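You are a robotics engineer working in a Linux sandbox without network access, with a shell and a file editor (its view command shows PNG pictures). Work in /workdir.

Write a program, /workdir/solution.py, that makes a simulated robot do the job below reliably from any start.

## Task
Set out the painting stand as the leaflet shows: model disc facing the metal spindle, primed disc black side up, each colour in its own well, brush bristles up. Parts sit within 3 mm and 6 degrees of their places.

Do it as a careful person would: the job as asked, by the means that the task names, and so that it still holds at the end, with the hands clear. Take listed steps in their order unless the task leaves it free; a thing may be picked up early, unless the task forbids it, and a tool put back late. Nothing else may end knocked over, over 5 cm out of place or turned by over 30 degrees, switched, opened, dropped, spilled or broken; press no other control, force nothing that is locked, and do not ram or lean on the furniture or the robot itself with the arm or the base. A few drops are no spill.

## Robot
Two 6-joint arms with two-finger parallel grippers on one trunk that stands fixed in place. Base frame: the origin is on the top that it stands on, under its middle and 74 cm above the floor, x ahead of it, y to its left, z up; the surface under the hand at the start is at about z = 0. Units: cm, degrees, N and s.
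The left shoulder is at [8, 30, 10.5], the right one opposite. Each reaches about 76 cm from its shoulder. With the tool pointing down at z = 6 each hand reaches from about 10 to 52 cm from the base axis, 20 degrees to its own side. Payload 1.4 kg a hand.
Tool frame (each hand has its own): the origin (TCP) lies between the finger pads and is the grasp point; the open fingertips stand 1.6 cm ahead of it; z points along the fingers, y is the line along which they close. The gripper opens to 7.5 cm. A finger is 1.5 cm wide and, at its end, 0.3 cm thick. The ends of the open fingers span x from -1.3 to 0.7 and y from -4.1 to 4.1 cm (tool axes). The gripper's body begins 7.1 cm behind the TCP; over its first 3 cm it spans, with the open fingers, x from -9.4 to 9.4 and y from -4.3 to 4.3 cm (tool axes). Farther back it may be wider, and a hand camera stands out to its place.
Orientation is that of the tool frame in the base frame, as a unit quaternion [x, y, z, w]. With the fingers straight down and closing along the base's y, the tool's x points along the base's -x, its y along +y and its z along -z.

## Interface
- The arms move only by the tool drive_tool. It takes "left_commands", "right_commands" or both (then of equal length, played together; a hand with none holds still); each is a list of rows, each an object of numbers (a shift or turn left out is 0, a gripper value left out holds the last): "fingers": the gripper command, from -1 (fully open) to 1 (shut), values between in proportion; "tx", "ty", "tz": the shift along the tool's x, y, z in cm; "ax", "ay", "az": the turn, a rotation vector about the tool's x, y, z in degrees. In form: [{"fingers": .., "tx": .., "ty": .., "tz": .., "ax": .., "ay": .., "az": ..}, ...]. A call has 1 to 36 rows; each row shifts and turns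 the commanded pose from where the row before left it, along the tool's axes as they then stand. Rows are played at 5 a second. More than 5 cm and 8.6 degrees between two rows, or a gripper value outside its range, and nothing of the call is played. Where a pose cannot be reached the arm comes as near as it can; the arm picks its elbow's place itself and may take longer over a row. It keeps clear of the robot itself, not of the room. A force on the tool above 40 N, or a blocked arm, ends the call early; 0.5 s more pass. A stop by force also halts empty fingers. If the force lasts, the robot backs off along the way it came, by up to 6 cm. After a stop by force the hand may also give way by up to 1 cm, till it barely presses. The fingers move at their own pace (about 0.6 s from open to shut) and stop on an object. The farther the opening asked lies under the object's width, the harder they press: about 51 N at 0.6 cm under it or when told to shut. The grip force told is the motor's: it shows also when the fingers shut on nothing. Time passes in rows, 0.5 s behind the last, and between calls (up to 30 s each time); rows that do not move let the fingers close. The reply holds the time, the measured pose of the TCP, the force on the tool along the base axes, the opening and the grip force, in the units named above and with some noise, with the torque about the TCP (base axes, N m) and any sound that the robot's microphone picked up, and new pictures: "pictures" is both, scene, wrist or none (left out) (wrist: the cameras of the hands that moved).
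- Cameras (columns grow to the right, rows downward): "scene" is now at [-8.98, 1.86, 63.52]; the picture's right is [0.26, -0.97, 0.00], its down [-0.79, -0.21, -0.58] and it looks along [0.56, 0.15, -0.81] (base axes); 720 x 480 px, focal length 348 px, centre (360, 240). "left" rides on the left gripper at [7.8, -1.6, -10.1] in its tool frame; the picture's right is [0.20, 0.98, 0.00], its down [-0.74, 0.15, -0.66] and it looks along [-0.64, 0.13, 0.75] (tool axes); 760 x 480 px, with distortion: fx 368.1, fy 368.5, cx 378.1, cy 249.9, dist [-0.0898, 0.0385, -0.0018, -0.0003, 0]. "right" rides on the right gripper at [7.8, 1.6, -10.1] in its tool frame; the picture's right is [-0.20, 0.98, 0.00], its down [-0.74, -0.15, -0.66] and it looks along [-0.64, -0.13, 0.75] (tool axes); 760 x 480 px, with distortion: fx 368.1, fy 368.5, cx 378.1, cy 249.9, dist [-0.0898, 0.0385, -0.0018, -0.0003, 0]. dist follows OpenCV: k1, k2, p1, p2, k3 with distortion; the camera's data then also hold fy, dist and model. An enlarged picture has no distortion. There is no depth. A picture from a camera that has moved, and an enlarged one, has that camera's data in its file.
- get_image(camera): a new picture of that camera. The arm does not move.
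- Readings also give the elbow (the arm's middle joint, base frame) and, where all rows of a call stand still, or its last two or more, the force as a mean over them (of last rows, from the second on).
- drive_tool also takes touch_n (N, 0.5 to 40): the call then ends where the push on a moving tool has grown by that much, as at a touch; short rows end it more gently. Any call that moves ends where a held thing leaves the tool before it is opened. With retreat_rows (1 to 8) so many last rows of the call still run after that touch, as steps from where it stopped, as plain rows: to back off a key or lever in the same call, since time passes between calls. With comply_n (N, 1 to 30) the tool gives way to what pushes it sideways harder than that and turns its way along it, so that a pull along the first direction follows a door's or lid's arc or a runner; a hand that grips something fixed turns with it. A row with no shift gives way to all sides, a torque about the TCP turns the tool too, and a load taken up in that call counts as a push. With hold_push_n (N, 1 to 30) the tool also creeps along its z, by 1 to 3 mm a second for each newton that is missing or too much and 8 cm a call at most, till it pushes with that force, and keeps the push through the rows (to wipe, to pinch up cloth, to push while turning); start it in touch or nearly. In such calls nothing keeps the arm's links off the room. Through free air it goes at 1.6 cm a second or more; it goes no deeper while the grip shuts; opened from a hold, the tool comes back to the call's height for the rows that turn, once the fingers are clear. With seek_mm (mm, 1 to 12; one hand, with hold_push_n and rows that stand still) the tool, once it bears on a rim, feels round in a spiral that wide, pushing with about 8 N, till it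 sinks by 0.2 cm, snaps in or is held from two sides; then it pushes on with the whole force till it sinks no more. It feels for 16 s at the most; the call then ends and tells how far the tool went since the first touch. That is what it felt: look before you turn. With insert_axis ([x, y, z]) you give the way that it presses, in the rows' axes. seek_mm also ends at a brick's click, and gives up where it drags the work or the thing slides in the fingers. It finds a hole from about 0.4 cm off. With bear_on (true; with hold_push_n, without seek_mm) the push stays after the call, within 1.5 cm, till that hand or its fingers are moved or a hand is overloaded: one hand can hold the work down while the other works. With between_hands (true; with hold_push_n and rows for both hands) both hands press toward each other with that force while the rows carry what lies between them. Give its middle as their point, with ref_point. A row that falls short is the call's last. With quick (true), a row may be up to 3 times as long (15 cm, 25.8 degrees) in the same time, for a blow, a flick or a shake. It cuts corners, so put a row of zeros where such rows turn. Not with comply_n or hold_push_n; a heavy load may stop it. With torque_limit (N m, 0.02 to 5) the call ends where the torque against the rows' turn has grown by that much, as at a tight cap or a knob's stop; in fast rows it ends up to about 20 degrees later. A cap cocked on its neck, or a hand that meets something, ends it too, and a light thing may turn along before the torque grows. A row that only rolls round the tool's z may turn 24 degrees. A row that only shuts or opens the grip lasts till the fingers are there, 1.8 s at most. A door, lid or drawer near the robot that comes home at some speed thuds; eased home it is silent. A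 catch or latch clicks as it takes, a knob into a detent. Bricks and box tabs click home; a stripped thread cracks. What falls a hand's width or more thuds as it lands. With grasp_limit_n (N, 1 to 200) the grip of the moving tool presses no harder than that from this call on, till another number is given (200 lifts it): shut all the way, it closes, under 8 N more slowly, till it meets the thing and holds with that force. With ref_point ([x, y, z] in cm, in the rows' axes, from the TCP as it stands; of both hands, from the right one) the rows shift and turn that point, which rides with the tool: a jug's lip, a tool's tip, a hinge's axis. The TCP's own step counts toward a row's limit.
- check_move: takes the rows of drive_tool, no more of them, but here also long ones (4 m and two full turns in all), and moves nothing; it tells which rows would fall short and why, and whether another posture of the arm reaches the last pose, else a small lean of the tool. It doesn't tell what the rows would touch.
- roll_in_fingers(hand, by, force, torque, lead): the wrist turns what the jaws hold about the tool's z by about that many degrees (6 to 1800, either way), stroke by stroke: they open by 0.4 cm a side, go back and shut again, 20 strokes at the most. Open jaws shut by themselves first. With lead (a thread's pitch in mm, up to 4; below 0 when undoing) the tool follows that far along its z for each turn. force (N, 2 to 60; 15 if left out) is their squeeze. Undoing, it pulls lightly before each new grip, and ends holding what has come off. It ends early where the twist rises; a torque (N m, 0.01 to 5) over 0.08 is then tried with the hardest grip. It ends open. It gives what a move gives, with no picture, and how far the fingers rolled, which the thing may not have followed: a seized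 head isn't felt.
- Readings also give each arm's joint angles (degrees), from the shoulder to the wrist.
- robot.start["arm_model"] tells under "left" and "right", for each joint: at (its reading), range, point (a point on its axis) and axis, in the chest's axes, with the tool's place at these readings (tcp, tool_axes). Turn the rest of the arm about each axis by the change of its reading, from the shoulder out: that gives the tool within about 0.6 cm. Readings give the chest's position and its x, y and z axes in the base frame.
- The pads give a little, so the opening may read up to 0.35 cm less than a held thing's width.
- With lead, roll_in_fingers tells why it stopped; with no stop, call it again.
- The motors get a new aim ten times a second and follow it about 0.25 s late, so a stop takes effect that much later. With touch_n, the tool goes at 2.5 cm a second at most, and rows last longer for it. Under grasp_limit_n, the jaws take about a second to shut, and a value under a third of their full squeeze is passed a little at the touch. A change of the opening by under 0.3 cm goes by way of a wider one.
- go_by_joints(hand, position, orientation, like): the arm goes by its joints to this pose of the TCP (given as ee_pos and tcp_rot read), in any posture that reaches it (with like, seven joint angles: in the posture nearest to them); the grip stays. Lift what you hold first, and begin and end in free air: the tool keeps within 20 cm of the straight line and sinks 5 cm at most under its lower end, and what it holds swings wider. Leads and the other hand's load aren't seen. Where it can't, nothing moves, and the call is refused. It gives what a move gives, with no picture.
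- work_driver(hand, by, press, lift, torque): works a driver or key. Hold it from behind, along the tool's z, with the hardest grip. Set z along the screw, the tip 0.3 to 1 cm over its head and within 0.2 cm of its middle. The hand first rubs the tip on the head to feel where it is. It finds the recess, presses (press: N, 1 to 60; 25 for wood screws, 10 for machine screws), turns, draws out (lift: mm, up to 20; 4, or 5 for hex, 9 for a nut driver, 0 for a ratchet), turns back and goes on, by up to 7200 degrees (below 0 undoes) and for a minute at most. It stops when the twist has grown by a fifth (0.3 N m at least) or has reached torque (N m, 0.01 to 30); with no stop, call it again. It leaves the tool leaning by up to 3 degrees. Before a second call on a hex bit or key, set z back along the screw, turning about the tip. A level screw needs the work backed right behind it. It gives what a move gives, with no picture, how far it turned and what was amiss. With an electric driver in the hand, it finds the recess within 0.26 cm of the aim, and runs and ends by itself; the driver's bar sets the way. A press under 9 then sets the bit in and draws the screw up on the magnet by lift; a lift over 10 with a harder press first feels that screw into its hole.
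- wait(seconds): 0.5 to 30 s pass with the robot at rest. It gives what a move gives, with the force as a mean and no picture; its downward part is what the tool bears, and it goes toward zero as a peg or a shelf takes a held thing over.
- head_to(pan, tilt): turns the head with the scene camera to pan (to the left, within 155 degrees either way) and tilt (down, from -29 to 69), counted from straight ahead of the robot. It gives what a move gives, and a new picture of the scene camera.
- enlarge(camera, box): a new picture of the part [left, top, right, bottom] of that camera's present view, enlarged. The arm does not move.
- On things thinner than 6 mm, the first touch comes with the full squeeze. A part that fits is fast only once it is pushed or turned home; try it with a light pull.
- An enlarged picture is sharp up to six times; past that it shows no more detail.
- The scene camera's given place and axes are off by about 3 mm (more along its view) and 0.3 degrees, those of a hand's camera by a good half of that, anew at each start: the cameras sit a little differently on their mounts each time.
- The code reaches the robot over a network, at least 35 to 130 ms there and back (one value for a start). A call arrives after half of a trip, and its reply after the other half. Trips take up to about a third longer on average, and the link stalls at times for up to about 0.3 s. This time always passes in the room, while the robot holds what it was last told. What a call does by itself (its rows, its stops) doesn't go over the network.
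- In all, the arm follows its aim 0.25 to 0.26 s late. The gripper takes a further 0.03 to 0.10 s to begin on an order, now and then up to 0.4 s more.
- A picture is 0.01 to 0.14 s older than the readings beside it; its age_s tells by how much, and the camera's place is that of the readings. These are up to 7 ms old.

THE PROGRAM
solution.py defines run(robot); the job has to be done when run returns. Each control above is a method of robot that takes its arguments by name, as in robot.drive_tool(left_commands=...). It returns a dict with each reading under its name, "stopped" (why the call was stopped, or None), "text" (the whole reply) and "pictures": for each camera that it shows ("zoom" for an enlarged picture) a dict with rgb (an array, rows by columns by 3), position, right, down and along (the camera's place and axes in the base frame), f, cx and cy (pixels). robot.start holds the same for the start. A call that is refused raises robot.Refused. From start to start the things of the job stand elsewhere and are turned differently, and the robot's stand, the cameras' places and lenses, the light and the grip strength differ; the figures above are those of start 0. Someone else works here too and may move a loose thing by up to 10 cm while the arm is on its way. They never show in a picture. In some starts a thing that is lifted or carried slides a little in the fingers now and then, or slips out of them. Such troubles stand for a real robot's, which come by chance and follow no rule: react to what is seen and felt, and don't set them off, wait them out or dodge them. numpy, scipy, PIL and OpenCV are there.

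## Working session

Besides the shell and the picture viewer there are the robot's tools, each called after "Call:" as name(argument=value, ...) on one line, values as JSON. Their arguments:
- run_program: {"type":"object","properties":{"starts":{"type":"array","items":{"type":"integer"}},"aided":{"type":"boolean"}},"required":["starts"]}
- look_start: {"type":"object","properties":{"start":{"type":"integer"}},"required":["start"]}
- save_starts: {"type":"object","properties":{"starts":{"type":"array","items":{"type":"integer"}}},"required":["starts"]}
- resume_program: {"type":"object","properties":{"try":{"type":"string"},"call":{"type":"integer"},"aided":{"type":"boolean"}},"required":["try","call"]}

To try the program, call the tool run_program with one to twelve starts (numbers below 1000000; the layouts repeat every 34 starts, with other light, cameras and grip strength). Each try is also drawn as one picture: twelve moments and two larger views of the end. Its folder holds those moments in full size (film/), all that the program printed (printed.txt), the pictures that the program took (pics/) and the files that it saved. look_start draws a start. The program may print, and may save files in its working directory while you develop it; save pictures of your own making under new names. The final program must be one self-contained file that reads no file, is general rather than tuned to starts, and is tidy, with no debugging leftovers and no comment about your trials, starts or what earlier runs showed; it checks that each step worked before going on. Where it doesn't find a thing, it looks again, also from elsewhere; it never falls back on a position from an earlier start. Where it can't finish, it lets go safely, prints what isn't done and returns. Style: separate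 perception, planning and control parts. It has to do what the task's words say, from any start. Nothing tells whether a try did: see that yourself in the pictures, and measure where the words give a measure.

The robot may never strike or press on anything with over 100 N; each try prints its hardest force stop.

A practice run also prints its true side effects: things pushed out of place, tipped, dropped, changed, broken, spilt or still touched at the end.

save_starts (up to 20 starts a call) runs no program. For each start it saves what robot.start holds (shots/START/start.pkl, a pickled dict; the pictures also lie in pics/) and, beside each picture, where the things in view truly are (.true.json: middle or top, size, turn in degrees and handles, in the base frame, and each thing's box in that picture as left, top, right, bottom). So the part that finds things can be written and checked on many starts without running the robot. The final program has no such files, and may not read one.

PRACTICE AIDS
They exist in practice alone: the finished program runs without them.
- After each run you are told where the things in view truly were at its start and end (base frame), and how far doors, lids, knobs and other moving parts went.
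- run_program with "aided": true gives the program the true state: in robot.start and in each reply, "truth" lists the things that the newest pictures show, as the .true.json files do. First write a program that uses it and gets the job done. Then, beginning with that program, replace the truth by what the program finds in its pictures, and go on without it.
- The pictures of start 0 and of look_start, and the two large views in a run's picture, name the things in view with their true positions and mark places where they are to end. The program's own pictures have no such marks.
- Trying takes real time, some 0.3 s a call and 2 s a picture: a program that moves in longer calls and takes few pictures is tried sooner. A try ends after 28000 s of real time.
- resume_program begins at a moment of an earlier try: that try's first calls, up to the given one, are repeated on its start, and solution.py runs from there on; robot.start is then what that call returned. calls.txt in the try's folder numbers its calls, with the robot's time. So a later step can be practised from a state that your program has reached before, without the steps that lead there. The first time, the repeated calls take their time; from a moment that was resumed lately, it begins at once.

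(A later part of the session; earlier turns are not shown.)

Call:
run_program(starts=[37,40,50,66,47,54,55,58], aided=true)

```text
start 37: the program crashed; ended at 658 s after 495 calls; force stops 0; side effects: none; picture: runs/012_start37/film.png
truly, at the start (base frame, cm): painting stand middle [27.5, -1.7, 4.9], turned -179.0 degrees; model flower disc middle [34.8, 21.1, 7.0], turned -98.0 degrees; primed black disc middle [27.9, 22.1, 7.0], turned -98.0 degrees; white paint jar middle [44.9, -38.4, 2.7], turned 5.0 degrees; blue paint jar middle [58.7, -31.8, 2.3], turned 38.0 degrees; green paint jar middle [42.2, -45.0, 3.2], turned 53.0 degrees; violet paint jar middle [15.3, -45.8, 2.3], turned 171.0 degrees; red paint jar middle [35.4, -21.8, 2.0], turned 176.0 degrees; yellow paint jar middle [35.9, -45.9, 3.2], turned -99.0 degrees; blue flat brush middle [40.5, -32.8, 9.9], turned -94.0 degrees; twin disc holder middle [31.1, 21.6, 1.6], turned -98.0 degrees; paint jar board middle [32.6, -36.5, 1.8], turned -90.0 degrees; brush box middle [27.0, -82.3, 1.0], turned 1.0 degrees; painting stand leaflet middle [61.6, 0.1, 13.3], turned -86.0 degrees; red tub middle [24.6, -89.7, 1.8], turned -87.0 degrees
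truly, at the end (base frame, cm): painting stand middle [27.9, 2.0, 4.9], turned -172.0 degrees; model flower disc middle [37.1, -3.9, 6.9], turned -172.0 degrees; primed black disc middle [22.1, -20.0, 0.1], turned 153.0 degrees; white paint jar middle [23.0, -5.2, 3.7], turned 50.0 degrees; blue paint jar middle [16.5, -6.1, 3.7], turned -13.0 degrees; green paint jar middle [22.2, 1.1, 3.7], turned 120.0 degrees; violet paint jar middle [15.5, 0.3, 3.7], turned 44.0 degrees; red paint jar middle [21.3, 7.6, 3.7], turned 97.0 degrees; yellow paint jar middle [14.8, 6.6, 3.7], turned -31.0 degrees; blue flat brush middle [28.1, -2.6, 9.4], turned 10.0 degrees; paint jar board middle [32.6, -36.5, 1.8], turned -90.0 degrees; twin disc holder middle [31.1, 21.6, 1.6], turned -98.0 degrees
Setback: the stand is not where it was
Setback: the right arm fell short
Setback: the right arm fell short
Setback: the right arm fell short
Setback: the right arm fell short
Setback: the right arm fell short
Setback: the right arm fell short
Setback: the right arm fell short
Setback: the right arm fell short
Setback: the right arm fell short
Setback: the right arm fell short
Setback: the right arm fell short
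Setback: the right arm fell short
Setback: the stand is not where it was
Traceback (most recent call last):
  File "solution.py", line 1705, in run
    try: _orun(_Robot(robot))
         ~~~~~^^^^^^^^^^^^^^^
  File "solution.py", line 1635, in run
    job.set_out()
    ~~~~~~~~~~~^^
  File "solution.py", line 1608, in set_out
    name = self.next_part(given_up)
  File "solution.py", line 1599, in next_part
    self.surveyor.survey(afresh=(MODEL_DISC, 'brush'))
    ~~~~~~~~~~~~~~~~~~~~^^^^^^^^^^^^^^^^^^^^^^^^^^^^^^
  File "solution.py", line 1679, in f
    if after: _log(name,'->',*after(r,*a,**k))
                              ~~~~~^^^^^^^^^^
TypeError: <lambda>() got an unexpected keyword argument 'afresh'

start 40: the program crashed; ended at 510 s after 303 calls; force stops 0; side effects: none; picture: runs/012_start40/film.png
truly, at the start (base frame, cm): painting stand middle [28.2, 28.2, 4.9], turned -178.0 degrees; model flower disc middle [34.3, 48.8, 7.0], turned -86.0 degrees; primed black disc middle [27.4, 48.3, 7.0], turned -86.0 degrees; white paint jar middle [56.9, -7.8, 2.3], turned -93.0 degrees; blue paint jar middle [43.1, -27.8, 2.3], turned 105.0 degrees; green paint jar middle [13.0, -4.4, 2.3], turned -119.0 degrees; violet paint jar middle [20.3, -16.1, 2.7], turned -13.0 degrees; red paint jar middle [35.1, 2.0, 3.2], turned 8.0 degrees; yellow paint jar middle [28.9, 2.5, 3.2], turned 67.0 degrees; blue flat brush middle [40.4, -2.9, 9.9], turned -90.0 degrees; painting stand leaflet middle [61.5, 29.1, 13.3], turned -86.0 degrees; twin disc holder middle [30.6, 48.5, 1.6], turned -86.0 degrees; paint jar board middle [32.6, -6.5, 1.8], turned -90.0 degrees; brush box middle [27.0, -52.3, 1.0], turned 1.0 degrees; red tub middle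 [24.6, -59.7, 1.8], turned -87.0 degrees
truly, at the end (base frame, cm): painting stand middle [28.3, 28.2, 4.9], turned -178.0 degrees; model flower disc middle [36.8, 21.1, 6.9], turned -178.0 degrees; primed black disc middle [35.9, 31.3, 8.6], turned 93.0 degrees; white paint jar middle [22.7, 21.6, 3.7], turned -45.0 degrees; blue paint jar middle [16.2, 21.3, 3.7], turned 153.0 degrees; green paint jar middle [22.4, 28.0, 3.7], turned 154.0 degrees; violet paint jar middle [15.9, 27.8, 3.7], turned -162.0 degrees; red paint jar middle [22.3, 34.4, 3.7], turned 70.0 degrees; yellow paint jar middle [15.7, 34.2, 3.7], turned -50.0 degrees; blue flat brush middle [28.0, 23.6, 9.4], turned 2.0 degrees; painting stand leaflet middle [61.5, 29.1, 13.3], turned -86.0 degrees
Setback: the model disc met something on its way down
Traceback (most recent call last):
  File "solution.py", line 1705, in run
    try: _orun(_Robot(robot))
         ~~~~~^^^^^^^^^^^^^^^
  File "solution.py", line 1635, in run
    job.set_out()
    ~~~~~~~~~~~^^
  File "solution.py", line 1608, in set_out
    name = self.next_part(given_up)
  File "solution.py", line 1599, in next_part
    self.surveyor.survey(afresh=(MODEL_DISC, 'brush'))
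    ~~~~~~~~~~~~~~~~~~~~^^^^^^^^^^^^^^^^^^^^^^^^^^^^^^
  File "solution.py", line 1679, in f
    if after: _log(name,'->',*after(r,*a,**k))
                              ~~~~~^^^^^^^^^^
TypeError: <lambda>() got an unexpected keyword argument 'afresh'

start 50: the program crashed; ended at 534 s after 322 calls; force stops 0; side effects: none; picture: runs/012_start50/film.png
truly, at the start (base frame, cm): painting stand middle [27.3, 15.9, 4.9], turned 177.0 degrees; model flower disc middle [33.8, 38.4, 7.0], turned -95.0 degrees; primed black disc middle [26.9, 39.0, 7.0], turned -95.0 degrees; white paint jar middle [52.5, -21.4, 2.3], turned -130.0 degrees; blue paint jar middle [25.0, -17.5, 3.2], turned 9.0 degrees; green paint jar middle [9.3, -7.0, 2.3], turned -33.0 degrees; violet paint jar middle [41.7, -32.1, 2.0], turned 1.0 degrees; red paint jar middle [29.7, -30.9, 2.3], turned 2.0 degrees; yellow paint jar middle [15.4, -22.5, 2.3], turned 124.0 degrees; blue flat brush middle [40.4, -12.9, 9.9], turned -90.0 degrees; twin disc holder middle [30.1, 38.7, 1.6], turned -95.0 degrees; paint jar board middle [32.6, -16.5, 1.8], turned -90.0 degrees; painting stand leaflet middle [57.7, 14.7, 13.3], turned -89.0 degrees; brush box middle [27.0, -62.3, 1.0], turned 1.0 degrees; red tub middle [24.6, -69.7, 1.8], turned -87.0 degrees
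truly, at the end (base frame, cm): painting stand middle [27.3, 15.9, 4.9], turned 177.0 degrees; model flower disc middle [35.3, 8.4, 6.9], turned 176.0 degrees; primed black disc middle [35.2, 18.3, 8.6], turned 161.0 degrees; white paint jar middle [21.1, 9.9, 3.7], turned -73.0 degrees; blue paint jar middle [14.6, 10.3, 3.7], turned 20.0 degrees; green paint jar middle [21.5, 16.3, 3.7], turned -111.0 degrees; violet paint jar middle [14.9, 16.7, 3.7], turned -123.0 degrees; red paint jar middle [21.8, 22.6, 3.7], turned 28.0 degrees; yellow paint jar middle [15.3, 23.1, 3.7], turned 92.0 degrees; blue flat brush middle [26.1, 11.5, 9.4], turned 177.0 degrees; twin disc holder middle [43.1, 34.4, 1.6], turned -127.0 degrees; painting stand leaflet middle [60.0, 12.7, 13.3], turned -94.0 degrees; paint jar board middle [32.6, -16.5, 1.8], turned -90.0 degrees
Setback: the right arm fell short
Setback: the right arm fell short
Setback: the brush met something on its way down
Setback: the brush met something on its way down
Setback: the brush met something on its way down
Traceback (most recent call last):
  File "solution.py", line 1705, in run
    try: _orun(_Robot(robot))
         ~~~~~^^^^^^^^^^^^^^^
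  File "solution.py", line 1635, in run
    job.set_out()
    ~~~~~~~~~~~^^
  File "solution.py", line 1608, in set_out
    name = self.next_part(given_up)
  File "solution.py", line 1599, in next_part
    self.surveyor.survey(afresh=(MODEL_DISC, 'brush'))
    ~~~~~~~~~~~~~~~~~~~~^^^^^^^^^^^^^^^^^^^^^^^^^^^^^^
  File "solution.py", line 1679, in f
    if after: _log(name,'->',*after(r,*a,**k))
                              ~~~~~^^^^^^^^^^
TypeError: <lambda>() got an unexpected keyword argument 'afresh'

start 66: the program crashed; ended at 545 s after 366 calls; force stops 0; side effects: none; picture: runs/012_start66/film.png
truly, at the start (base frame, cm): painting stand middle [27.3, -12.1, 4.9], turned 179.0 degrees; model flower disc middle [34.2, 13.1, 7.0], turned -93.0 degrees; primed black disc middle [27.2, 13.4, 7.0], turned -93.0 degrees; white paint jar middle [32.9, -49.8, 3.2], turned -120.0 degrees; blue paint jar middle [41.3, -61.9, 2.0], turned -5.0 degrees; green paint jar middle [22.8, -36.3, 3.2], turned -29.0 degrees; violet paint jar middle [40.8, -36.1, 3.2], turned 159.0 degrees; red paint jar middle [31.0, -56.7, 3.2], turned -7.0 degrees; yellow paint jar middle [14.8, -53.7, 2.3], turned 93.0 degrees; blue flat brush middle [40.4, -42.9, 9.9], turned -90.0 degrees; twin disc holder middle [30.4, 13.3, 1.6], turned -93.0 degrees; paint jar board middle [32.6, -46.5, 1.8], turned -90.0 degrees; brush box middle [27.0, -92.3, 1.0], turned 1.0 degrees; red tub middle [24.6, -99.7, 1.8], turned -87.0 degrees
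truly, at the end (base frame, cm): painting stand middle [27.3, -12.1, 4.9], turned 179.0 degrees; model flower disc middle [35.4, -19.3, 6.9], turned 179.0 degrees; primed black disc middle [35.1, -9.5, 8.6], turned 58.0 degrees; white paint jar middle [21.4, -18.4, 3.7], turned -1.0 degrees; blue paint jar middle [14.7, -18.2, 3.7], turned 171.0 degrees; green paint jar middle [21.4, -11.9, 3.7], turned 1.0 degrees; violet paint jar middle [14.8, -11.8, 3.7], turned -142.0 degrees; red paint jar middle [21.6, -5.5, 3.7], turned 97.0 degrees; yellow paint jar middle [14.9, -5.4, 3.7], turned -87.0 degrees; blue flat brush middle [26.7, -16.5, 9.4], turned -1.0 degrees; painting stand leaflet middle [59.5, -18.8, 13.3], turned -82.0 degrees; twin disc holder middle [30.4, 13.3, 1.6], turned -93.0 degrees
Traceback (most recent call last):
  File "solution.py", line 1705, in run
    try: _orun(_Robot(robot))
         ~~~~~^^^^^^^^^^^^^^^
  File "solution.py", line 1635, in run
    job.set_out()
    ~~~~~~~~~~~^^
  File "solution.py", line 1608, in set_out
    name = self.next_part(given_up)
  File "solution.py", line 1599, in next_part
    self.surveyor.survey(afresh=(MODEL_DISC, 'brush'))
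    ~~~~~~~~~~~~~~~~~~~~^^^^^^^^^^^^^^^^^^^^^^^^^^^^^^
  File "solution.py", line 1679, in f
    if after: _log(name,'->',*after(r,*a,**k))
                              ~~~~~^^^^^^^^^^
TypeError: <lambda>() got an unexpected keyword argument 'afresh'

start 47: the program crashed; ended at 526 s after 324 calls; force stops 0; side effects: none; picture: runs/012_start47/film.png
truly, at the start (base frame, cm): painting stand middle [32.5, 26.7, 4.9], turned -93.0 degrees; model flower disc middle [35.5, 52.8, 7.0], turned -92.0 degrees; primed black disc middle [28.5, 53.1, 7.0], turned -92.0 degrees; white paint jar middle [38.8, 6.9, 2.0], turned 0.0 degrees; blue paint jar middle [50.0, -7.2, 2.3], turned 155.0 degrees; green paint jar middle [23.2, 0.8, 3.2], turned -71.0 degrees; violet paint jar middle [10.7, 8.5, 2.3], turned -98.0 degrees; red paint jar middle [4.5, -10.3, 2.3], turned 89.0 degrees; yellow paint jar middle [39.6, -21.2, 2.0], turned -3.0 degrees; blue flat brush middle [40.3, -2.3, 9.9], turned -90.0 degrees; painting stand leaflet middle [61.8, 31.6, 13.3], turned -94.0 degrees; twin disc holder middle [31.7, 53.0, 1.6], turned -92.0 degrees; paint jar board middle [32.5, -5.8, 1.8], turned -90.0 degrees; brush box middle [27.0, -52.3, 1.0], turned 1.0 degrees
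truly, at the end (base frame, cm): painting stand middle [32.5, 26.7, 4.9], turned -93.0 degrees; model flower disc middle [40.0, 34.6, 6.9], turned -93.0 degrees; primed black disc middle [30.2, 34.7, 8.6], turned 102.0 degrees; white paint jar middle [38.5, 20.6, 3.7], turned -86.0 degrees; blue paint jar middle [38.1, 13.9, 3.7], turned 167.0 degrees; green paint jar middle [32.2, 21.0, 3.7], turned -29.0 degrees; violet paint jar middle [31.8, 14.4, 3.7], turned 154.0 degrees; red paint jar middle [25.8, 21.4, 3.7], turned 86.0 degrees; yellow paint jar middle [25.3, 14.8, 3.7], turned 124.0 degrees; blue flat brush middle [37.0, 26.0, 9.4], turned -93.0 degrees; painting stand leaflet middle [61.8, 31.6, 13.3], turned -94.0 degrees
Setback: the primed disc met something on its way down
Setback: the primed disc met something on its way down
Traceback (most recent call last):
  File "solution.py", line 1705, in run
    try: _orun(_Robot(robot))
         ~~~~~^^^^^^^^^^^^^^^
  File "solution.py", line 1635, in run
    job.set_out()
    ~~~~~~~~~~~^^
  File "solution.py", line 1608, in set_out
    name = self.next_part(given_up)
  File "solution.py", line 1599, in next_part
    self.surveyor.survey(afresh=(MODEL_DISC, 'brush'))
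    ~~~~~~~~~~~~~~~~~~~~^^^^^^^^^^^^^^^^^^^^^^^^^^^^^^
  File "solution.py", line 1679, in f
    if after: _log(name,'->',*after(r,*a,**k))
                              ~~~~~^^^^^^^^^^
TypeError: <lambda>() got an unexpected keyword argument 'afresh'

start 54: the program crashed; ended at 661 s after 348 calls; force stops 0; side effects: none; picture: runs/012_start54/film.png
truly, at the start (base frame, cm): painting stand middle [22.3, -16.0, 4.9], turned -90.0 degrees; model flower disc middle [24.3, 9.4, 7.0], turned -94.0 degrees; primed black disc middle [17.3, 9.9, 7.0], turned -94.0 degrees; white paint jar middle [15.9, -64.6, 2.3], turned -38.0 degrees; blue paint jar middle [47.9, -40.6, 2.3], turned -30.0 degrees; green paint jar middle [-0.8, -42.8, 2.3], turned -83.0 degrees; violet paint jar middle [18.3, -46.5, 3.2], turned -34.0 degrees; red paint jar middle [0.2, -52.1, 2.3], turned 144.0 degrees; yellow paint jar middle [1.4, -9.7, 2.3], turned 85.0 degrees; blue flat brush middle [30.4, -42.9, 9.9], turned -90.0 degrees; paint jar board middle [22.6, -46.5, 1.8], turned -90.0 degrees; twin disc holder middle [20.6, 9.6, 1.6], turned -94.0 degrees; painting stand leaflet middle [47.5, -8.8, 13.3], turned -96.0 degrees; brush box middle [17.0, -92.3, 1.0], turned 1.0 degrees
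truly, at the end (base frame, cm): painting stand middle [22.3, -16.0, 4.9], turned -90.0 degrees; model flower disc middle [29.4, -7.3, 6.9], turned -90.0 degrees; primed black disc middle [19.5, -8.2, 8.6], turned -16.0 degrees; white paint jar middle [28.6, -21.8, 3.7], turned -158.0 degrees; blue paint jar middle [28.6, -28.4, 3.7], turned -180.0 degrees; green paint jar middle [22.3, -21.8, 3.7], turned -8.0 degrees; violet paint jar middle [22.2, -28.4, 3.7], turned 40.0 degrees; red paint jar middle [6.1, -54.4, 2.3], turned 144.0 degrees; yellow paint jar middle [1.4, -9.7, 2.3], turned 85.0 degrees; blue flat brush middle [26.8, -15.9, 9.4], turned 91.0 degrees; painting stand leaflet middle [47.5, -8.8, 13.3], turned -96.0 degrees
Setback: the primed disc met something on its way down
Setback: the fingers missed the red
Setback: the red is not where it was
Setback: the red is not where it was
Setback: the red is not where it was
Setback: the red is not where it was
Setback: the red is not where it was
Setback: the red is not where it was
Setback: the red is not where it was
Setback: the red is not where it was
Setback: the red is not where it was
Setback: the red is not where it was
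Setback: the red is not where it was
Setback: the red is not where it was
Setback: the red is not where it was
Setback: no hand can bring the yellow to its place
Setback: no hand can bring the yellow to its place
Setback: no hand can bring the yellow to its place
Setback: no hand can bring the yellow to its place
Setback: no hand can bring the yellow to its place
Setback: no hand can bring the yellow to its place
Setback: no hand can bring the yellow to its place
Setback: no hand can bring the yellow to its place
Setback: no hand can bring the yellow to its place
Setback: no hand can bring the yellow to its place
Setback: no hand can bring the yellow to its place
Setback: no hand can bring the yellow to its place
Setback: no hand can bring the yellow to its place
Setback: no hand can bring the yellow to its place
Traceback (most recent call last):
  File "solution.py", line 1705, in run
    try: _orun(_Robot(robot))
         ~~~~~^^^^^^^^^^^^^^^
  File "solution.py", line 1635, in run
    job.set_out()
    ~~~~~~~~~~~^^
  File "solution.py", line 1608, in set_out
    name = self.next_part(given_up)
  File "solution.py", line 1599, in next_part
    self.surveyor.survey(afresh=(MODEL_DISC, 'brush'))
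    ~~~~~~~~~~~~~~~~~~~~^^^^^^^^^^^^^^^^^^^^^^^^^^^^^^
  File "solution.py", line 1679, in f
    if after: _log(name,'->',*after(r,*a,**k))
                              ~~~~~^^^^^^^^^^
TypeError: <lambda>() got an unexpected keyword argument 'afresh'

start 55: the program crashed; ended at 494 s after 298 calls; force stops 0; side effects: none; picture: runs/012_start55/film.png
truly, at the start (base frame, cm): painting stand middle [32.3, -16.0, 4.9], turned -90.0 degrees; model flower disc middle [34.3, 10.2, 7.0], turned -85.0 degrees; primed black disc middle [27.4, 9.6, 7.0], turned -85.0 degrees; white paint jar middle [34.8, -37.0, 3.2], turned -55.0 degrees; blue paint jar middle [10.4, -60.4, 2.3], turned 103.0 degrees; green paint jar middle [15.7, -29.1, 2.3], turned -31.0 degrees; violet paint jar middle [31.3, -62.9, 2.3], turned -158.0 degrees; red paint jar middle [16.4, -13.4, 2.3], turned 169.0 degrees; yellow paint jar middle [40.7, -54.0, 3.2], turned -41.0 degrees; blue flat brush middle [40.4, -42.9, 9.9], turned -90.0 degrees; paint jar board middle [32.6, -46.5, 1.8], turned -90.0 degrees; twin disc holder middle [30.6, 9.9, 1.6], turned -85.0 degrees; painting stand leaflet middle [59.5, -6.2, 13.3], turned -86.0 degrees
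truly, at the end (base frame, cm): painting stand middle [32.3, -16.0, 4.9], turned -90.0 degrees; model flower disc middle [39.3, -7.6, 6.9], turned -90.0 degrees; primed black disc middle [29.5, -8.2, 8.6], turned -19.0 degrees; white paint jar middle [38.7, -21.9, 3.7], turned -175.0 degrees; blue paint jar middle [38.6, -28.4, 3.7], turned 73.0 degrees; green paint jar middle [15.7, -29.1, 2.3], turned -31.0 degrees; violet paint jar middle [32.3, -28.4, 3.7], turned -97.0 degrees; red paint jar middle [25.9, -21.9, 3.7], turned 19.0 degrees; yellow paint jar middle [25.9, -28.5, 3.7], turned -41.0 degrees; blue flat brush middle [36.8, -16.4, 9.4], turned 93.0 degrees; paint jar board middle [32.6, -46.5, 1.8], turned -90.0 degrees; painting stand leaflet middle [59.5, -6.2, 13.3], turned -86.0 degrees; twin disc holder middle [30.6, 9.9, 1.6], turned -85.0 degrees
Setback: the primed disc met something on its way down
Setback: no hand can bring the green to its place
Setback: no hand can bring the green to its place
Setback: no hand can bring the green to its place
Setback: no hand can bring the green to its place
Setback: no hand can bring the green to its place
Setback: no hand can bring the green to its place
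Setback: no hand can bring the green to its place
Setback: no hand can bring the green to its place
Setback: no hand can bring the green to its place
Setback: no hand can bring the green to its place
Setback: no hand can bring the green to its place
Setback: no hand can bring the green to its place
Setback: no hand can bring the green to its place
Setback: no hand can bring the green to its place
Traceback (most recent call last):
  File "solution.py", line 1705, in run
    try: _orun(_Robot(robot))
         ~~~~~^^^^^^^^^^^^^^^
  File "solution.py", line 1635, in run
    job.set_out()
    ~~~~~~~~~~~^^
  File "solution.py", line 1608, in set_out
    name = self.next_part(given_up)
  File "solution.py", line 1599, in next_part
    self.surveyor.survey(afresh=(MODEL_DISC, 'brush'))
    ~~~~~~~~~~~~~~~~~~~~^^^^^^^^^^^^^^^^^^^^^^^^^^^^^^
  File "solution.py", line 1679, in f
    if after: _log(name,'->',*after(r,*a,**k))
                              ~~~~~^^^^^^^^^^
TypeError: <lambda>() got an unexpected keyword argument 'afresh'

start 58: the program crashed; ended at 621 s after 373 calls; force stops 0; side effects: none; picture: runs/012_start58/film.png
truly, at the start (base frame, cm): painting stand middle [24.8, 15.6, 4.9], turned 89.0 degrees; model flower disc middle [34.1, 43.8, 7.0], turned -84.0 degrees; primed black disc middle [27.2, 43.1, 7.0], turned -84.0 degrees; white paint jar middle [48.8, -11.3, 2.3], turned 65.0 degrees; blue paint jar middle [46.8, -29.9, 2.3], turned -33.0 degrees; green paint jar middle [26.9, -15.2, 3.2], turned -120.0 degrees; violet paint jar middle [41.4, -5.6, 3.2], turned 179.0 degrees; red paint jar middle [17.1, -30.3, 2.3], turned 134.0 degrees; yellow paint jar middle [27.2, -32.1, 2.3], turned -155.0 degrees; blue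 flat brush middle [39.1, -11.5, 9.9], turned -90.0 degrees; twin disc holder middle [30.4, 43.4, 1.6], turned -84.0 degrees; paint jar board middle [31.2, -15.0, 1.8], turned -90.0 degrees; painting stand leaflet middle [60.1, 23.9, 13.3], turned -84.0 degrees; brush box middle [27.0, -62.3, 1.0], turned 1.0 degrees; red tub middle [24.6, -69.7, 1.8], turned -87.0 degrees
truly, at the end (base frame, cm): painting stand middle [24.8, 15.6, 4.9], turned 89.0 degrees; model flower disc middle [17.2, 7.5, 6.9], turned 89.0 degrees; primed black disc middle [27.5, 7.8, 8.6], turned 43.0 degrees; white paint jar middle [18.6, 21.6, 3.7], turned 111.0 degrees; blue paint jar middle [18.6, 28.1, 3.7], turned 57.0 degrees; green paint jar middle [24.8, 21.4, 3.7], turned -61.0 degrees; violet paint jar middle [25.0, 28.0, 3.7], turned 178.0 degrees; red paint jar middle [31.2, 21.3, 3.7], turned -153.0 degrees; yellow paint jar middle [31.5, 27.9, 3.7], turned -126.0 degrees; blue flat brush middle [20.3, 16.0, 9.4], turned -91.0 degrees; painting stand leaflet middle [60.1, 23.9, 13.3], turned -84.0 degrees; twin disc holder middle [30.4, 43.4, 1.6], turned -84.0 degrees; paint jar board middle [31.2, -15.0, 1.8], turned -90.0 degrees
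Setback: the white slipped out of the fingers
Setback: the right hand does not get to its aim
Setback: the blue is not where it was
Traceback (most recent call last):
  File "solution.py", line 1705, in run
    try: _orun(_Robot(robot))
         ~~~~~^^^^^^^^^^^^^^^
  File "solution.py", line 1635, in run
    job.set_out()
    ~~~~~~~~~~~^^
  File "solution.py", line 1608, in set_out
    name = self.next_part(given_up)
  File "solution.py", line 1599, in next_part
    self.surveyor.survey(afresh=(MODEL_DISC, 'brush'))
    ~~~~~~~~~~~~~~~~~~~~^^^^^^^^^^^^^^^^^^^^^^^^^^^^^^
  File "solution.py", line 1679, in f
    if after: _log(name,'->',*after(r,*a,**k))
                              ~~~~~^^^^^^^^^^
TypeError: <lambda>() got an unexpected keyword argument 'afresh'
```

```bash
cd /workdir && ls && wc -l src/*.py tail.py
```

```text
a10.py
a11.py
a12.py
a13.py
a14.py
a9.py
build.py
dev.py
e1.py
ed.py
exp
exp_tail.py
lib.py
locs.py
mont.py
pics
runs
shots
sm.py
solution.py
src
src_v1
start0
t1.py
t2.py
t3.py
t4.py
t5.py
t6.py
t7.py
tab.py
tail.py
v
  184 src/a_geometry.py
  169 src/b_robot.py
  178 src/c_things.py
  188 src/d_fitting.py
  187 src/e_survey.py
  283 src/f_planning.py
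  121 src/g_control.py
  316 src/h_job.py
   68 tail.py
 1694 total
```

```bash
cd /workdir && cat src/h_job.py
```

```text
# ======================================================================================
# The job
# ======================================================================================

RAISED = np.array([0, -10, 90, 70, 0, 0]) * DEG
# Other ways to look for a missing thing: the left arm's posture (the right one's mirrors it) and the head's pan.
OTHER_LOOKS = [((-35, 0, 75, 40, 0, 0), 0), ((0, 0, 75, 60, 0, 0), -25), ((0, -35, 105, 20, 0, 0), 25)]
MIRROR = {'left': np.ones(6), 'right': np.array([-1, 1, 1, 1, -1, -1])}
FIXED = spread(0.005, 0.01)
# How far a part may have slid between the pads: not at all, a little or far, each with its credit.
SLIDES = [(spread((cm, 0.03, cm), (0.5, degrees, 0.5)), credit)
          for cm, degrees, credit in ((0.1, 0.6, 1.0), (0.4, 5, 0.88), (1.4, 17, 0.8))]
CALIBRATION_VIEWS, STEPS_PER_PART = 7, 30
# Where a part is aimed, from the middle of its place, after so many misses.
AIMS = np.vstack([np.zeros((2, 3)), ring(0.17, 0, 1)[0][[0, 6, 3, 9]], ring(0.3, 0, 1)[0][1::2]])


def squared_up(hold, shape):
    """The hold once the pads have pushed the part to lie flat between them."""
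    part = inv(hold)
    axis = part[:3, Z]
    flat = np.sign(axis[Y]) * SAME[Y, :3] if shape is DISC else unit(axis * (1, 0, 1))
    part = twist(np.r_[0, 0, 0, np.cross(axis, flat)]) @ part
    part[Y, 3] = 0
    return inv(part)


class Job:
    def __init__(self, robot):
        self.robot, self.world = robot, World()
        self.arms = {hand: Arm(robot, hand) for hand in SIDES}
        self.surveyor = Surveyor(robot, self.world, self.arms.values())
        self.misses, self.avoid = dict.fromkeys(PARTS, 0), []

    # ---- Moving about

    def space(self, arm, opening=None):
        other = self.arms[OTHER_HAND[arm.hand]]
        load = SHAPES[arm.part].balls.at(inv(arm.hold)) if arm.part else None
        return Space(arm, self.world.room, self.world.solids() + [other.body(BERTH)] + other.load(), opening or arm.width, load)

    def travel(self, arm, joints, margin=TRAVEL_MARGIN):
        if np.abs(joints - arm.joints).max() > 1.5 * DEG:
            path = self.space(arm).path(arm.joints, joints, margin)
            if path is None:
                raise Setback(f'the {arm.hand} arm has no free path')
            arm.follow(path[1:])

    def park(self):
        for arm in sorted(self.arms.values(), key=lambda arm: arm.part is not None):
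            self.travel(arm, PARKED)

    # ---- Looking

    def look_around(self, wanted):
        """Surveys the table; while a wanted thing is missing, also with the arms and the head elsewhere."""
        self.park()
        missing = self.surveyor.survey()
        pan, tilt = self.robot.start['head pan, tilt']
        for posture, aside in OTHER_LOOKS:
            if set(missing) & set(wanted):
                for arm in self.arms.values() if self.world.room else ():
                    joints = np.array(posture) * DEG * MIRROR[arm.hand]
                    if self.space(arm).slack(joints[None])[0] > 3:
                        self.travel(arm, joints, 3)
                if aside:
                    self.robot.head_to(pan=pan + aside, tilt=tilt)
                missing = self.surveyor.survey(missing)
                if aside:
                    self.robot.head_to(pan=pan, tilt=tilt)
                    self.surveyor.take_overview()
        self.park()
        return missing

    def hand_view(self, arm):
        picture = self.robot.get_image(camera=arm.hand)['pictures'][arm.hand]
        arm.drift = SAME
        return View(picture, *arm.calibration.camera(arm.joints), [each.body() for each in self.arms.values()])

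    def take_bearings(self, arm, view):
        """Finds the hand's true pose from its view of the stand. Tells whether the stand shows where it should."""
        stand, solids = self.world.poses['stand'], self.world.solids(['stand']) + arm.load()
        sighting = locate(view, STAND, [stand], FIXED, solids)
        if sighting.quality < 0.65 or sighting.shown < 0.1:
            return False
        unbiased = view.from_pose(sighting.camera, spread(2, 5))
        alone = refine(unbiased, STAND, stand, FIXED, inv(sighting.camera) @ stand, solids)
        arm.calibration.learn(arm.joints, alone.camera, alone.camera_cov)
        arm.drift = sighting.camera @ inv(arm.calibration.camera(arm.joints)[0])
        return True

    def calibrate(self, arm):
        postures = lookouts(self.space(arm), self.world.poses['stand'], 3.5)
        while len(arm.calibration.sightings) < CALIBRATION_VIEWS:
            if not len(postures):
                raise Setback(f'the {arm.hand} hand does not see the stand')
            best = most_telling(arm.calibration, postures)
            self.travel(arm, postures[best], 3)
            postures = np.delete(postures, best, 0)
            if not self.take_bearings(arm, self.hand_view(arm)):
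                self.look_around(['stand'])
        self.travel(arm, PARKED, 2)

    def stand_is_there(self):
        stand = self.world.poses['stand']
        solids = self.world.solids(['stand']) + [solid for arm in self.arms.values() for solid in arm.load()]
        sighting = locate(self.surveyor.close_up('stand', stand), STAND, [stand], FIXED, solids)
        return sighting.quality > 0.6 or sighting.shown < 0.1

    def measure_hold(self, arm, hand_view):
        """Finds how the part sits in the fingers, with the head's camera and the hand's."""
        name, tool, solids = arm.part, arm.tool, self.world.solids()
        hand_view = hand_view.from_pose(tool @ arm.calibration.mount, spread(0.07, 0.15))
        head_view = self.surveyor.close_up(name, arm.part_pose)
        head_view = head_view.from_pose(head_view.pose, spread_at(spread(0.08, 0.2), inv(tool) @ head_view.pose))
        findings = []
        for (slide, credit), views in product(SLIDES, permutations((hand_view, head_view))):
            pose, cov, drift, score = arm.part_pose, spread_at(slide, inv(arm.hold)), arm.drift, 0
            for view in views:
                sighting = locate(view, SHAPES[name], [pose], cov, solids)
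                if sighting.quality > 0.62 and sighting.shown > 0.15:
                    pose, cov = sighting.pose, sighting.cov + spread(0.02, 0.1)
                    score += (sighting.quality - 0.5) * sighting.shown * credit
                    if view is head_view:
                        drift = view.pose @ inv(sighting.camera) @ drift
            findings.append((score, pose, drift))
        score, pose, drift = max(findings, key=lambda finding: finding[0])
        if not score and SHAPES[name] is DISC:
            arm.part = None
            raise Setback(f'the {name} slipped out of the fingers')
        arm.hold, arm.drift = inv(pose @ turn(Z, between(pose, arm.part_pose)[5])) @ tool, drift

    def in_place(self, name, cm=0.22, degrees=4):
        if name not in self.world.poses or 'stand' not in self.world.poses:
            return False
        offset = inv(self.world.goal(name)) @ self.world.poses[name]
        return norm(offset[:3, 3]) < cm and offset[Z, Z] > np.cos(degrees * DEG)

    def seated(self, name):
        """Whether the part is in its seat, even if it leans there."""
        return self.in_place(name, 0.8, 7) if name in (MODEL_DISC, 'brush') else self.in_place(name, 0.3, 5)

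    # ---- Handling

    def grip(self, arm, name, pose, cov, hold):
        """Goes to the part, finds it anew from close by, and shuts the fingers on it."""
        handling, backed = HANDLING[name], shift(z=-HANDLING[name].back_off)
        arm.fingers_to(handling.opening)
        self.travel(arm, arm.calibration.joints_for(pose @ hold @ backed))
        view = self.hand_view(arm)
        sighting = locate(view, SHAPES[name], [pose], cov + spread(0.12, 0.2), self.world.solids([name]))
        if not believable(sighting, name):
            raise Setback(f'the {name} is not where it was')
        pose, arm.drift = sighting.pose, sighting.camera @ inv(view.pose)
        self.avoid.append(pose @ hold)
        arm.glide(pose @ hold @ backed @ shift(z=1))
        try:
            arm.settle(pose @ hold, 0.15)
            arm.fingers_to(0)
            if not -0.4 < arm.width - handling.width < 0.3:
                raise Setback(f'the fingers missed the {name}')
        except Setback:
            self.let_go(arm, handling)
            raise
        self.avoid.pop()
        arm.part, arm.hold = name, squared_up(inv(pose) @ arm.tool, SHAPES[name])
        self.world.poses.pop(name, None)

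    @staticmethod
    def let_go(arm, handling):
        arm.release(handling.opening)
        arm.glide(arm.tool @ shift(z=-handling.back_off))

    def pick_up(self, name):
        stop = Router(self.world, self.arms, name, self.avoid).first_stop()
        if stop.cost == np.inf:
            raise Setback(f'no hand can bring the {name} to its place')
        arm = self.arms[stop.hand]
        self.grip(arm, name, stop.pose, 4 * self.surveyor.last_seen[name][0].cov, stop.hold)
        arm.glide(shift(z=HANDLING[name].lift) @ arm.tool)

    def hand_over(self, giver, stop):
        name, taker = giver.part, self.arms[OTHER_HAND[giver.hand]]
        self.travel(giver, giver.calibration.joints_for(stop.pose @ stop.hold))
        self.measure_hold(giver, self.hand_view(giver))
        if not close(inv(giver.hold), inv(stop.hold), 0.5, 4):
            return
        self.grip(taker, name, giver.part_pose, spread(0.1, (1, 1, 0)), stop.partner)
        self.let_go(giver, HANDLING[name])
        self.travel(giver, PARKED)

    def put_down(self, arm, stop):
        name, handling = arm.part, HANDLING[arm.part]
        at_goal = apart(stop.pose, self.world.goal(name))[0] < 1
        self.travel(arm, arm.calibration.joints_for(shift(z=handling.lift) @ stop.pose @ stop.hold))
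        view = self.hand_view(arm)
        if not self.take_bearings(arm, view) and at_goal and not self.stand_is_there():
            self.look_around(['stand'])
            raise Setback('the stand is not where it was')
        self.measure_hold(arm, view)
        if not close(inv(arm.hold), inv(stop.hold), 0.5, 4):
            return
        if at_goal:
            self.thread(arm, stop.pose)
        self.touch_down(arm, stop.pose)

    def touch_down(self, arm, pose):
        """Lowers the part the last bit, until it bears on its seat, and lets go."""
        arm.settle(shift(z=0.25) @ pose @ arm.hold, 0.3 if arm.part in WELLS else 0.1, 0.4)
        for depth in (0.2, 0.45, 0.8):
            aim = shift(z=-depth) @ pose @ arm.hold
            arm.glide(aim, 0.2)
            if (arm.tool - aim)[Z, 3] > 0.13:
                break
        self.world.poses[arm.part] = arm.part_pose
        self.let_go(arm, HANDLING[arm.part])

    def straighten(self, name):
        """Sets a part upright that leans in its seat."""
        stop = cheapest(Router(self.world, self.arms, name, self.avoid).takes(self.world.poses[name], False))
        if stop.cost == np.inf:
            raise Setback(f'no hand gets at the {name}')
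        arm = self.arms[stop.hand]
        self.grip(arm, name, stop.pose, 4 * self.surveyor.last_seen[name][0].cov, stop.hold)
        self.touch_down(arm, self.world.goal(name))

    def thread(self, arm, pose):
        """Starts the part into its place. The soft joints tell whether it has gone in or rests on a rim."""
        name, handling = arm.part, HANDLING[arm.part]
        mouth = shift(*AIMS[self.misses[name] % len(AIMS)] + handling.depth * UP) @ pose @ arm.hold
        foot = inv(pose @ arm.hold) @ shift(z=-handling.foot) @ pose
        arm.glide(shift(z=1) @ mouth)
        arm.settle(shift(z=0.35) @ mouth, 0.1, 0.4, foot)
        arm.glide(shift(z=-1.05) @ mouth, 0.3)
        if (arm.tool @ foot - mouth @ foot)[Z, 3] > -0.6:
            self.misses[name] += 1
            arm.glide(shift(z=handling.lift - handling.depth) @ mouth)
            raise Setback(f'the {name} met something on its way down')

    def carry_on(self, arm):
        """Brings the held part to its next stop."""
        stop = Router(self.world, self.arms, arm.part, self.avoid).next_stop(arm.hand, arm.hold)
        if stop.cost == np.inf:
            self.lay_aside(arm)
        elif stop.partner is None:
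            self.put_down(arm, stop)
        else:
            self.hand_over(arm, stop)

    def lay_aside(self, arm):
        self.travel(arm, lowest_posture(self.space(arm), arm.hold))
        arm.release(HANDLING[arm.part].opening)

    # ---- The whole

    def prepare(self):
        for arm in self.arms.values():
            kept = arm.joints * (1, 0, 0, 0, 0, 1)
            arm.follow([RAISED + kept, PARKED + kept, PARKED])
        if {'stand', 'leaflet'} & set(self.look_around(['stand', 'leaflet', 'holder'])):
            raise Setback('the stand or its leaflet is nowhere to be seen')
        self.world.fence_in()
        self.look_around(SHAPES)
        for arm in self.arms.values():
            self.calibrate(arm)

    def next_part(self, given_up):
        """The first part in the leaflet's order that is not in its place, after a fresh look."""
        self.look_around(['stand'])
        for name in PARTS:
            if name not in given_up and name not in self.world.poses and name in self.look_around([name]):
                given_up.add(name)
            if name not in given_up and not self.seated(name):
                return name
        self.surveyor.survey(afresh=(MODEL_DISC, 'brush'))
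        return next((name for name in PARTS if name in self.world.poses.keys() - given_up and not self.in_place(name)), None)

    def set_out(self):
        steps, given_up, name = Counter(), set(), None
        while 'stand' in self.world.poses and steps[name] < STEPS_PER_PART + 3:
            holder = next((arm for arm in self.arms.values() if arm.part), None)
            try:
                if not holder:
                    name = self.next_part(given_up)
                    if name is None:
                        return
                    (self.straighten if self.seated(name) else self.pick_up)(name)
                elif name in given_up:
                    self.lay_aside(holder)
                else:
                    self.carry_on(holder)
            except Setback as setback:
                print(f'Setback: {setback}')
            steps[name] += 1
            if steps[name] >= STEPS_PER_PART:
                given_up.add(name)

    def wind_up(self):
        for arm in self.arms.values():
            with suppress(Setback):
                if arm.part:
                    self.lay_aside(arm)
                if self.world.room:
                    self.travel(arm, PARKED)


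def run(robot):
    job = Job(robot)
    try:
        job.prepare()
        job.set_out()
    except Setback as setback:
        print(f'Stopped: {setback}')
    job.wind_up()
    undone = [name for name in PARTS if not job.in_place(name)]
    print('Not in place: ' + ', '.join(undone) if undone else 'The stand is set out.')
```

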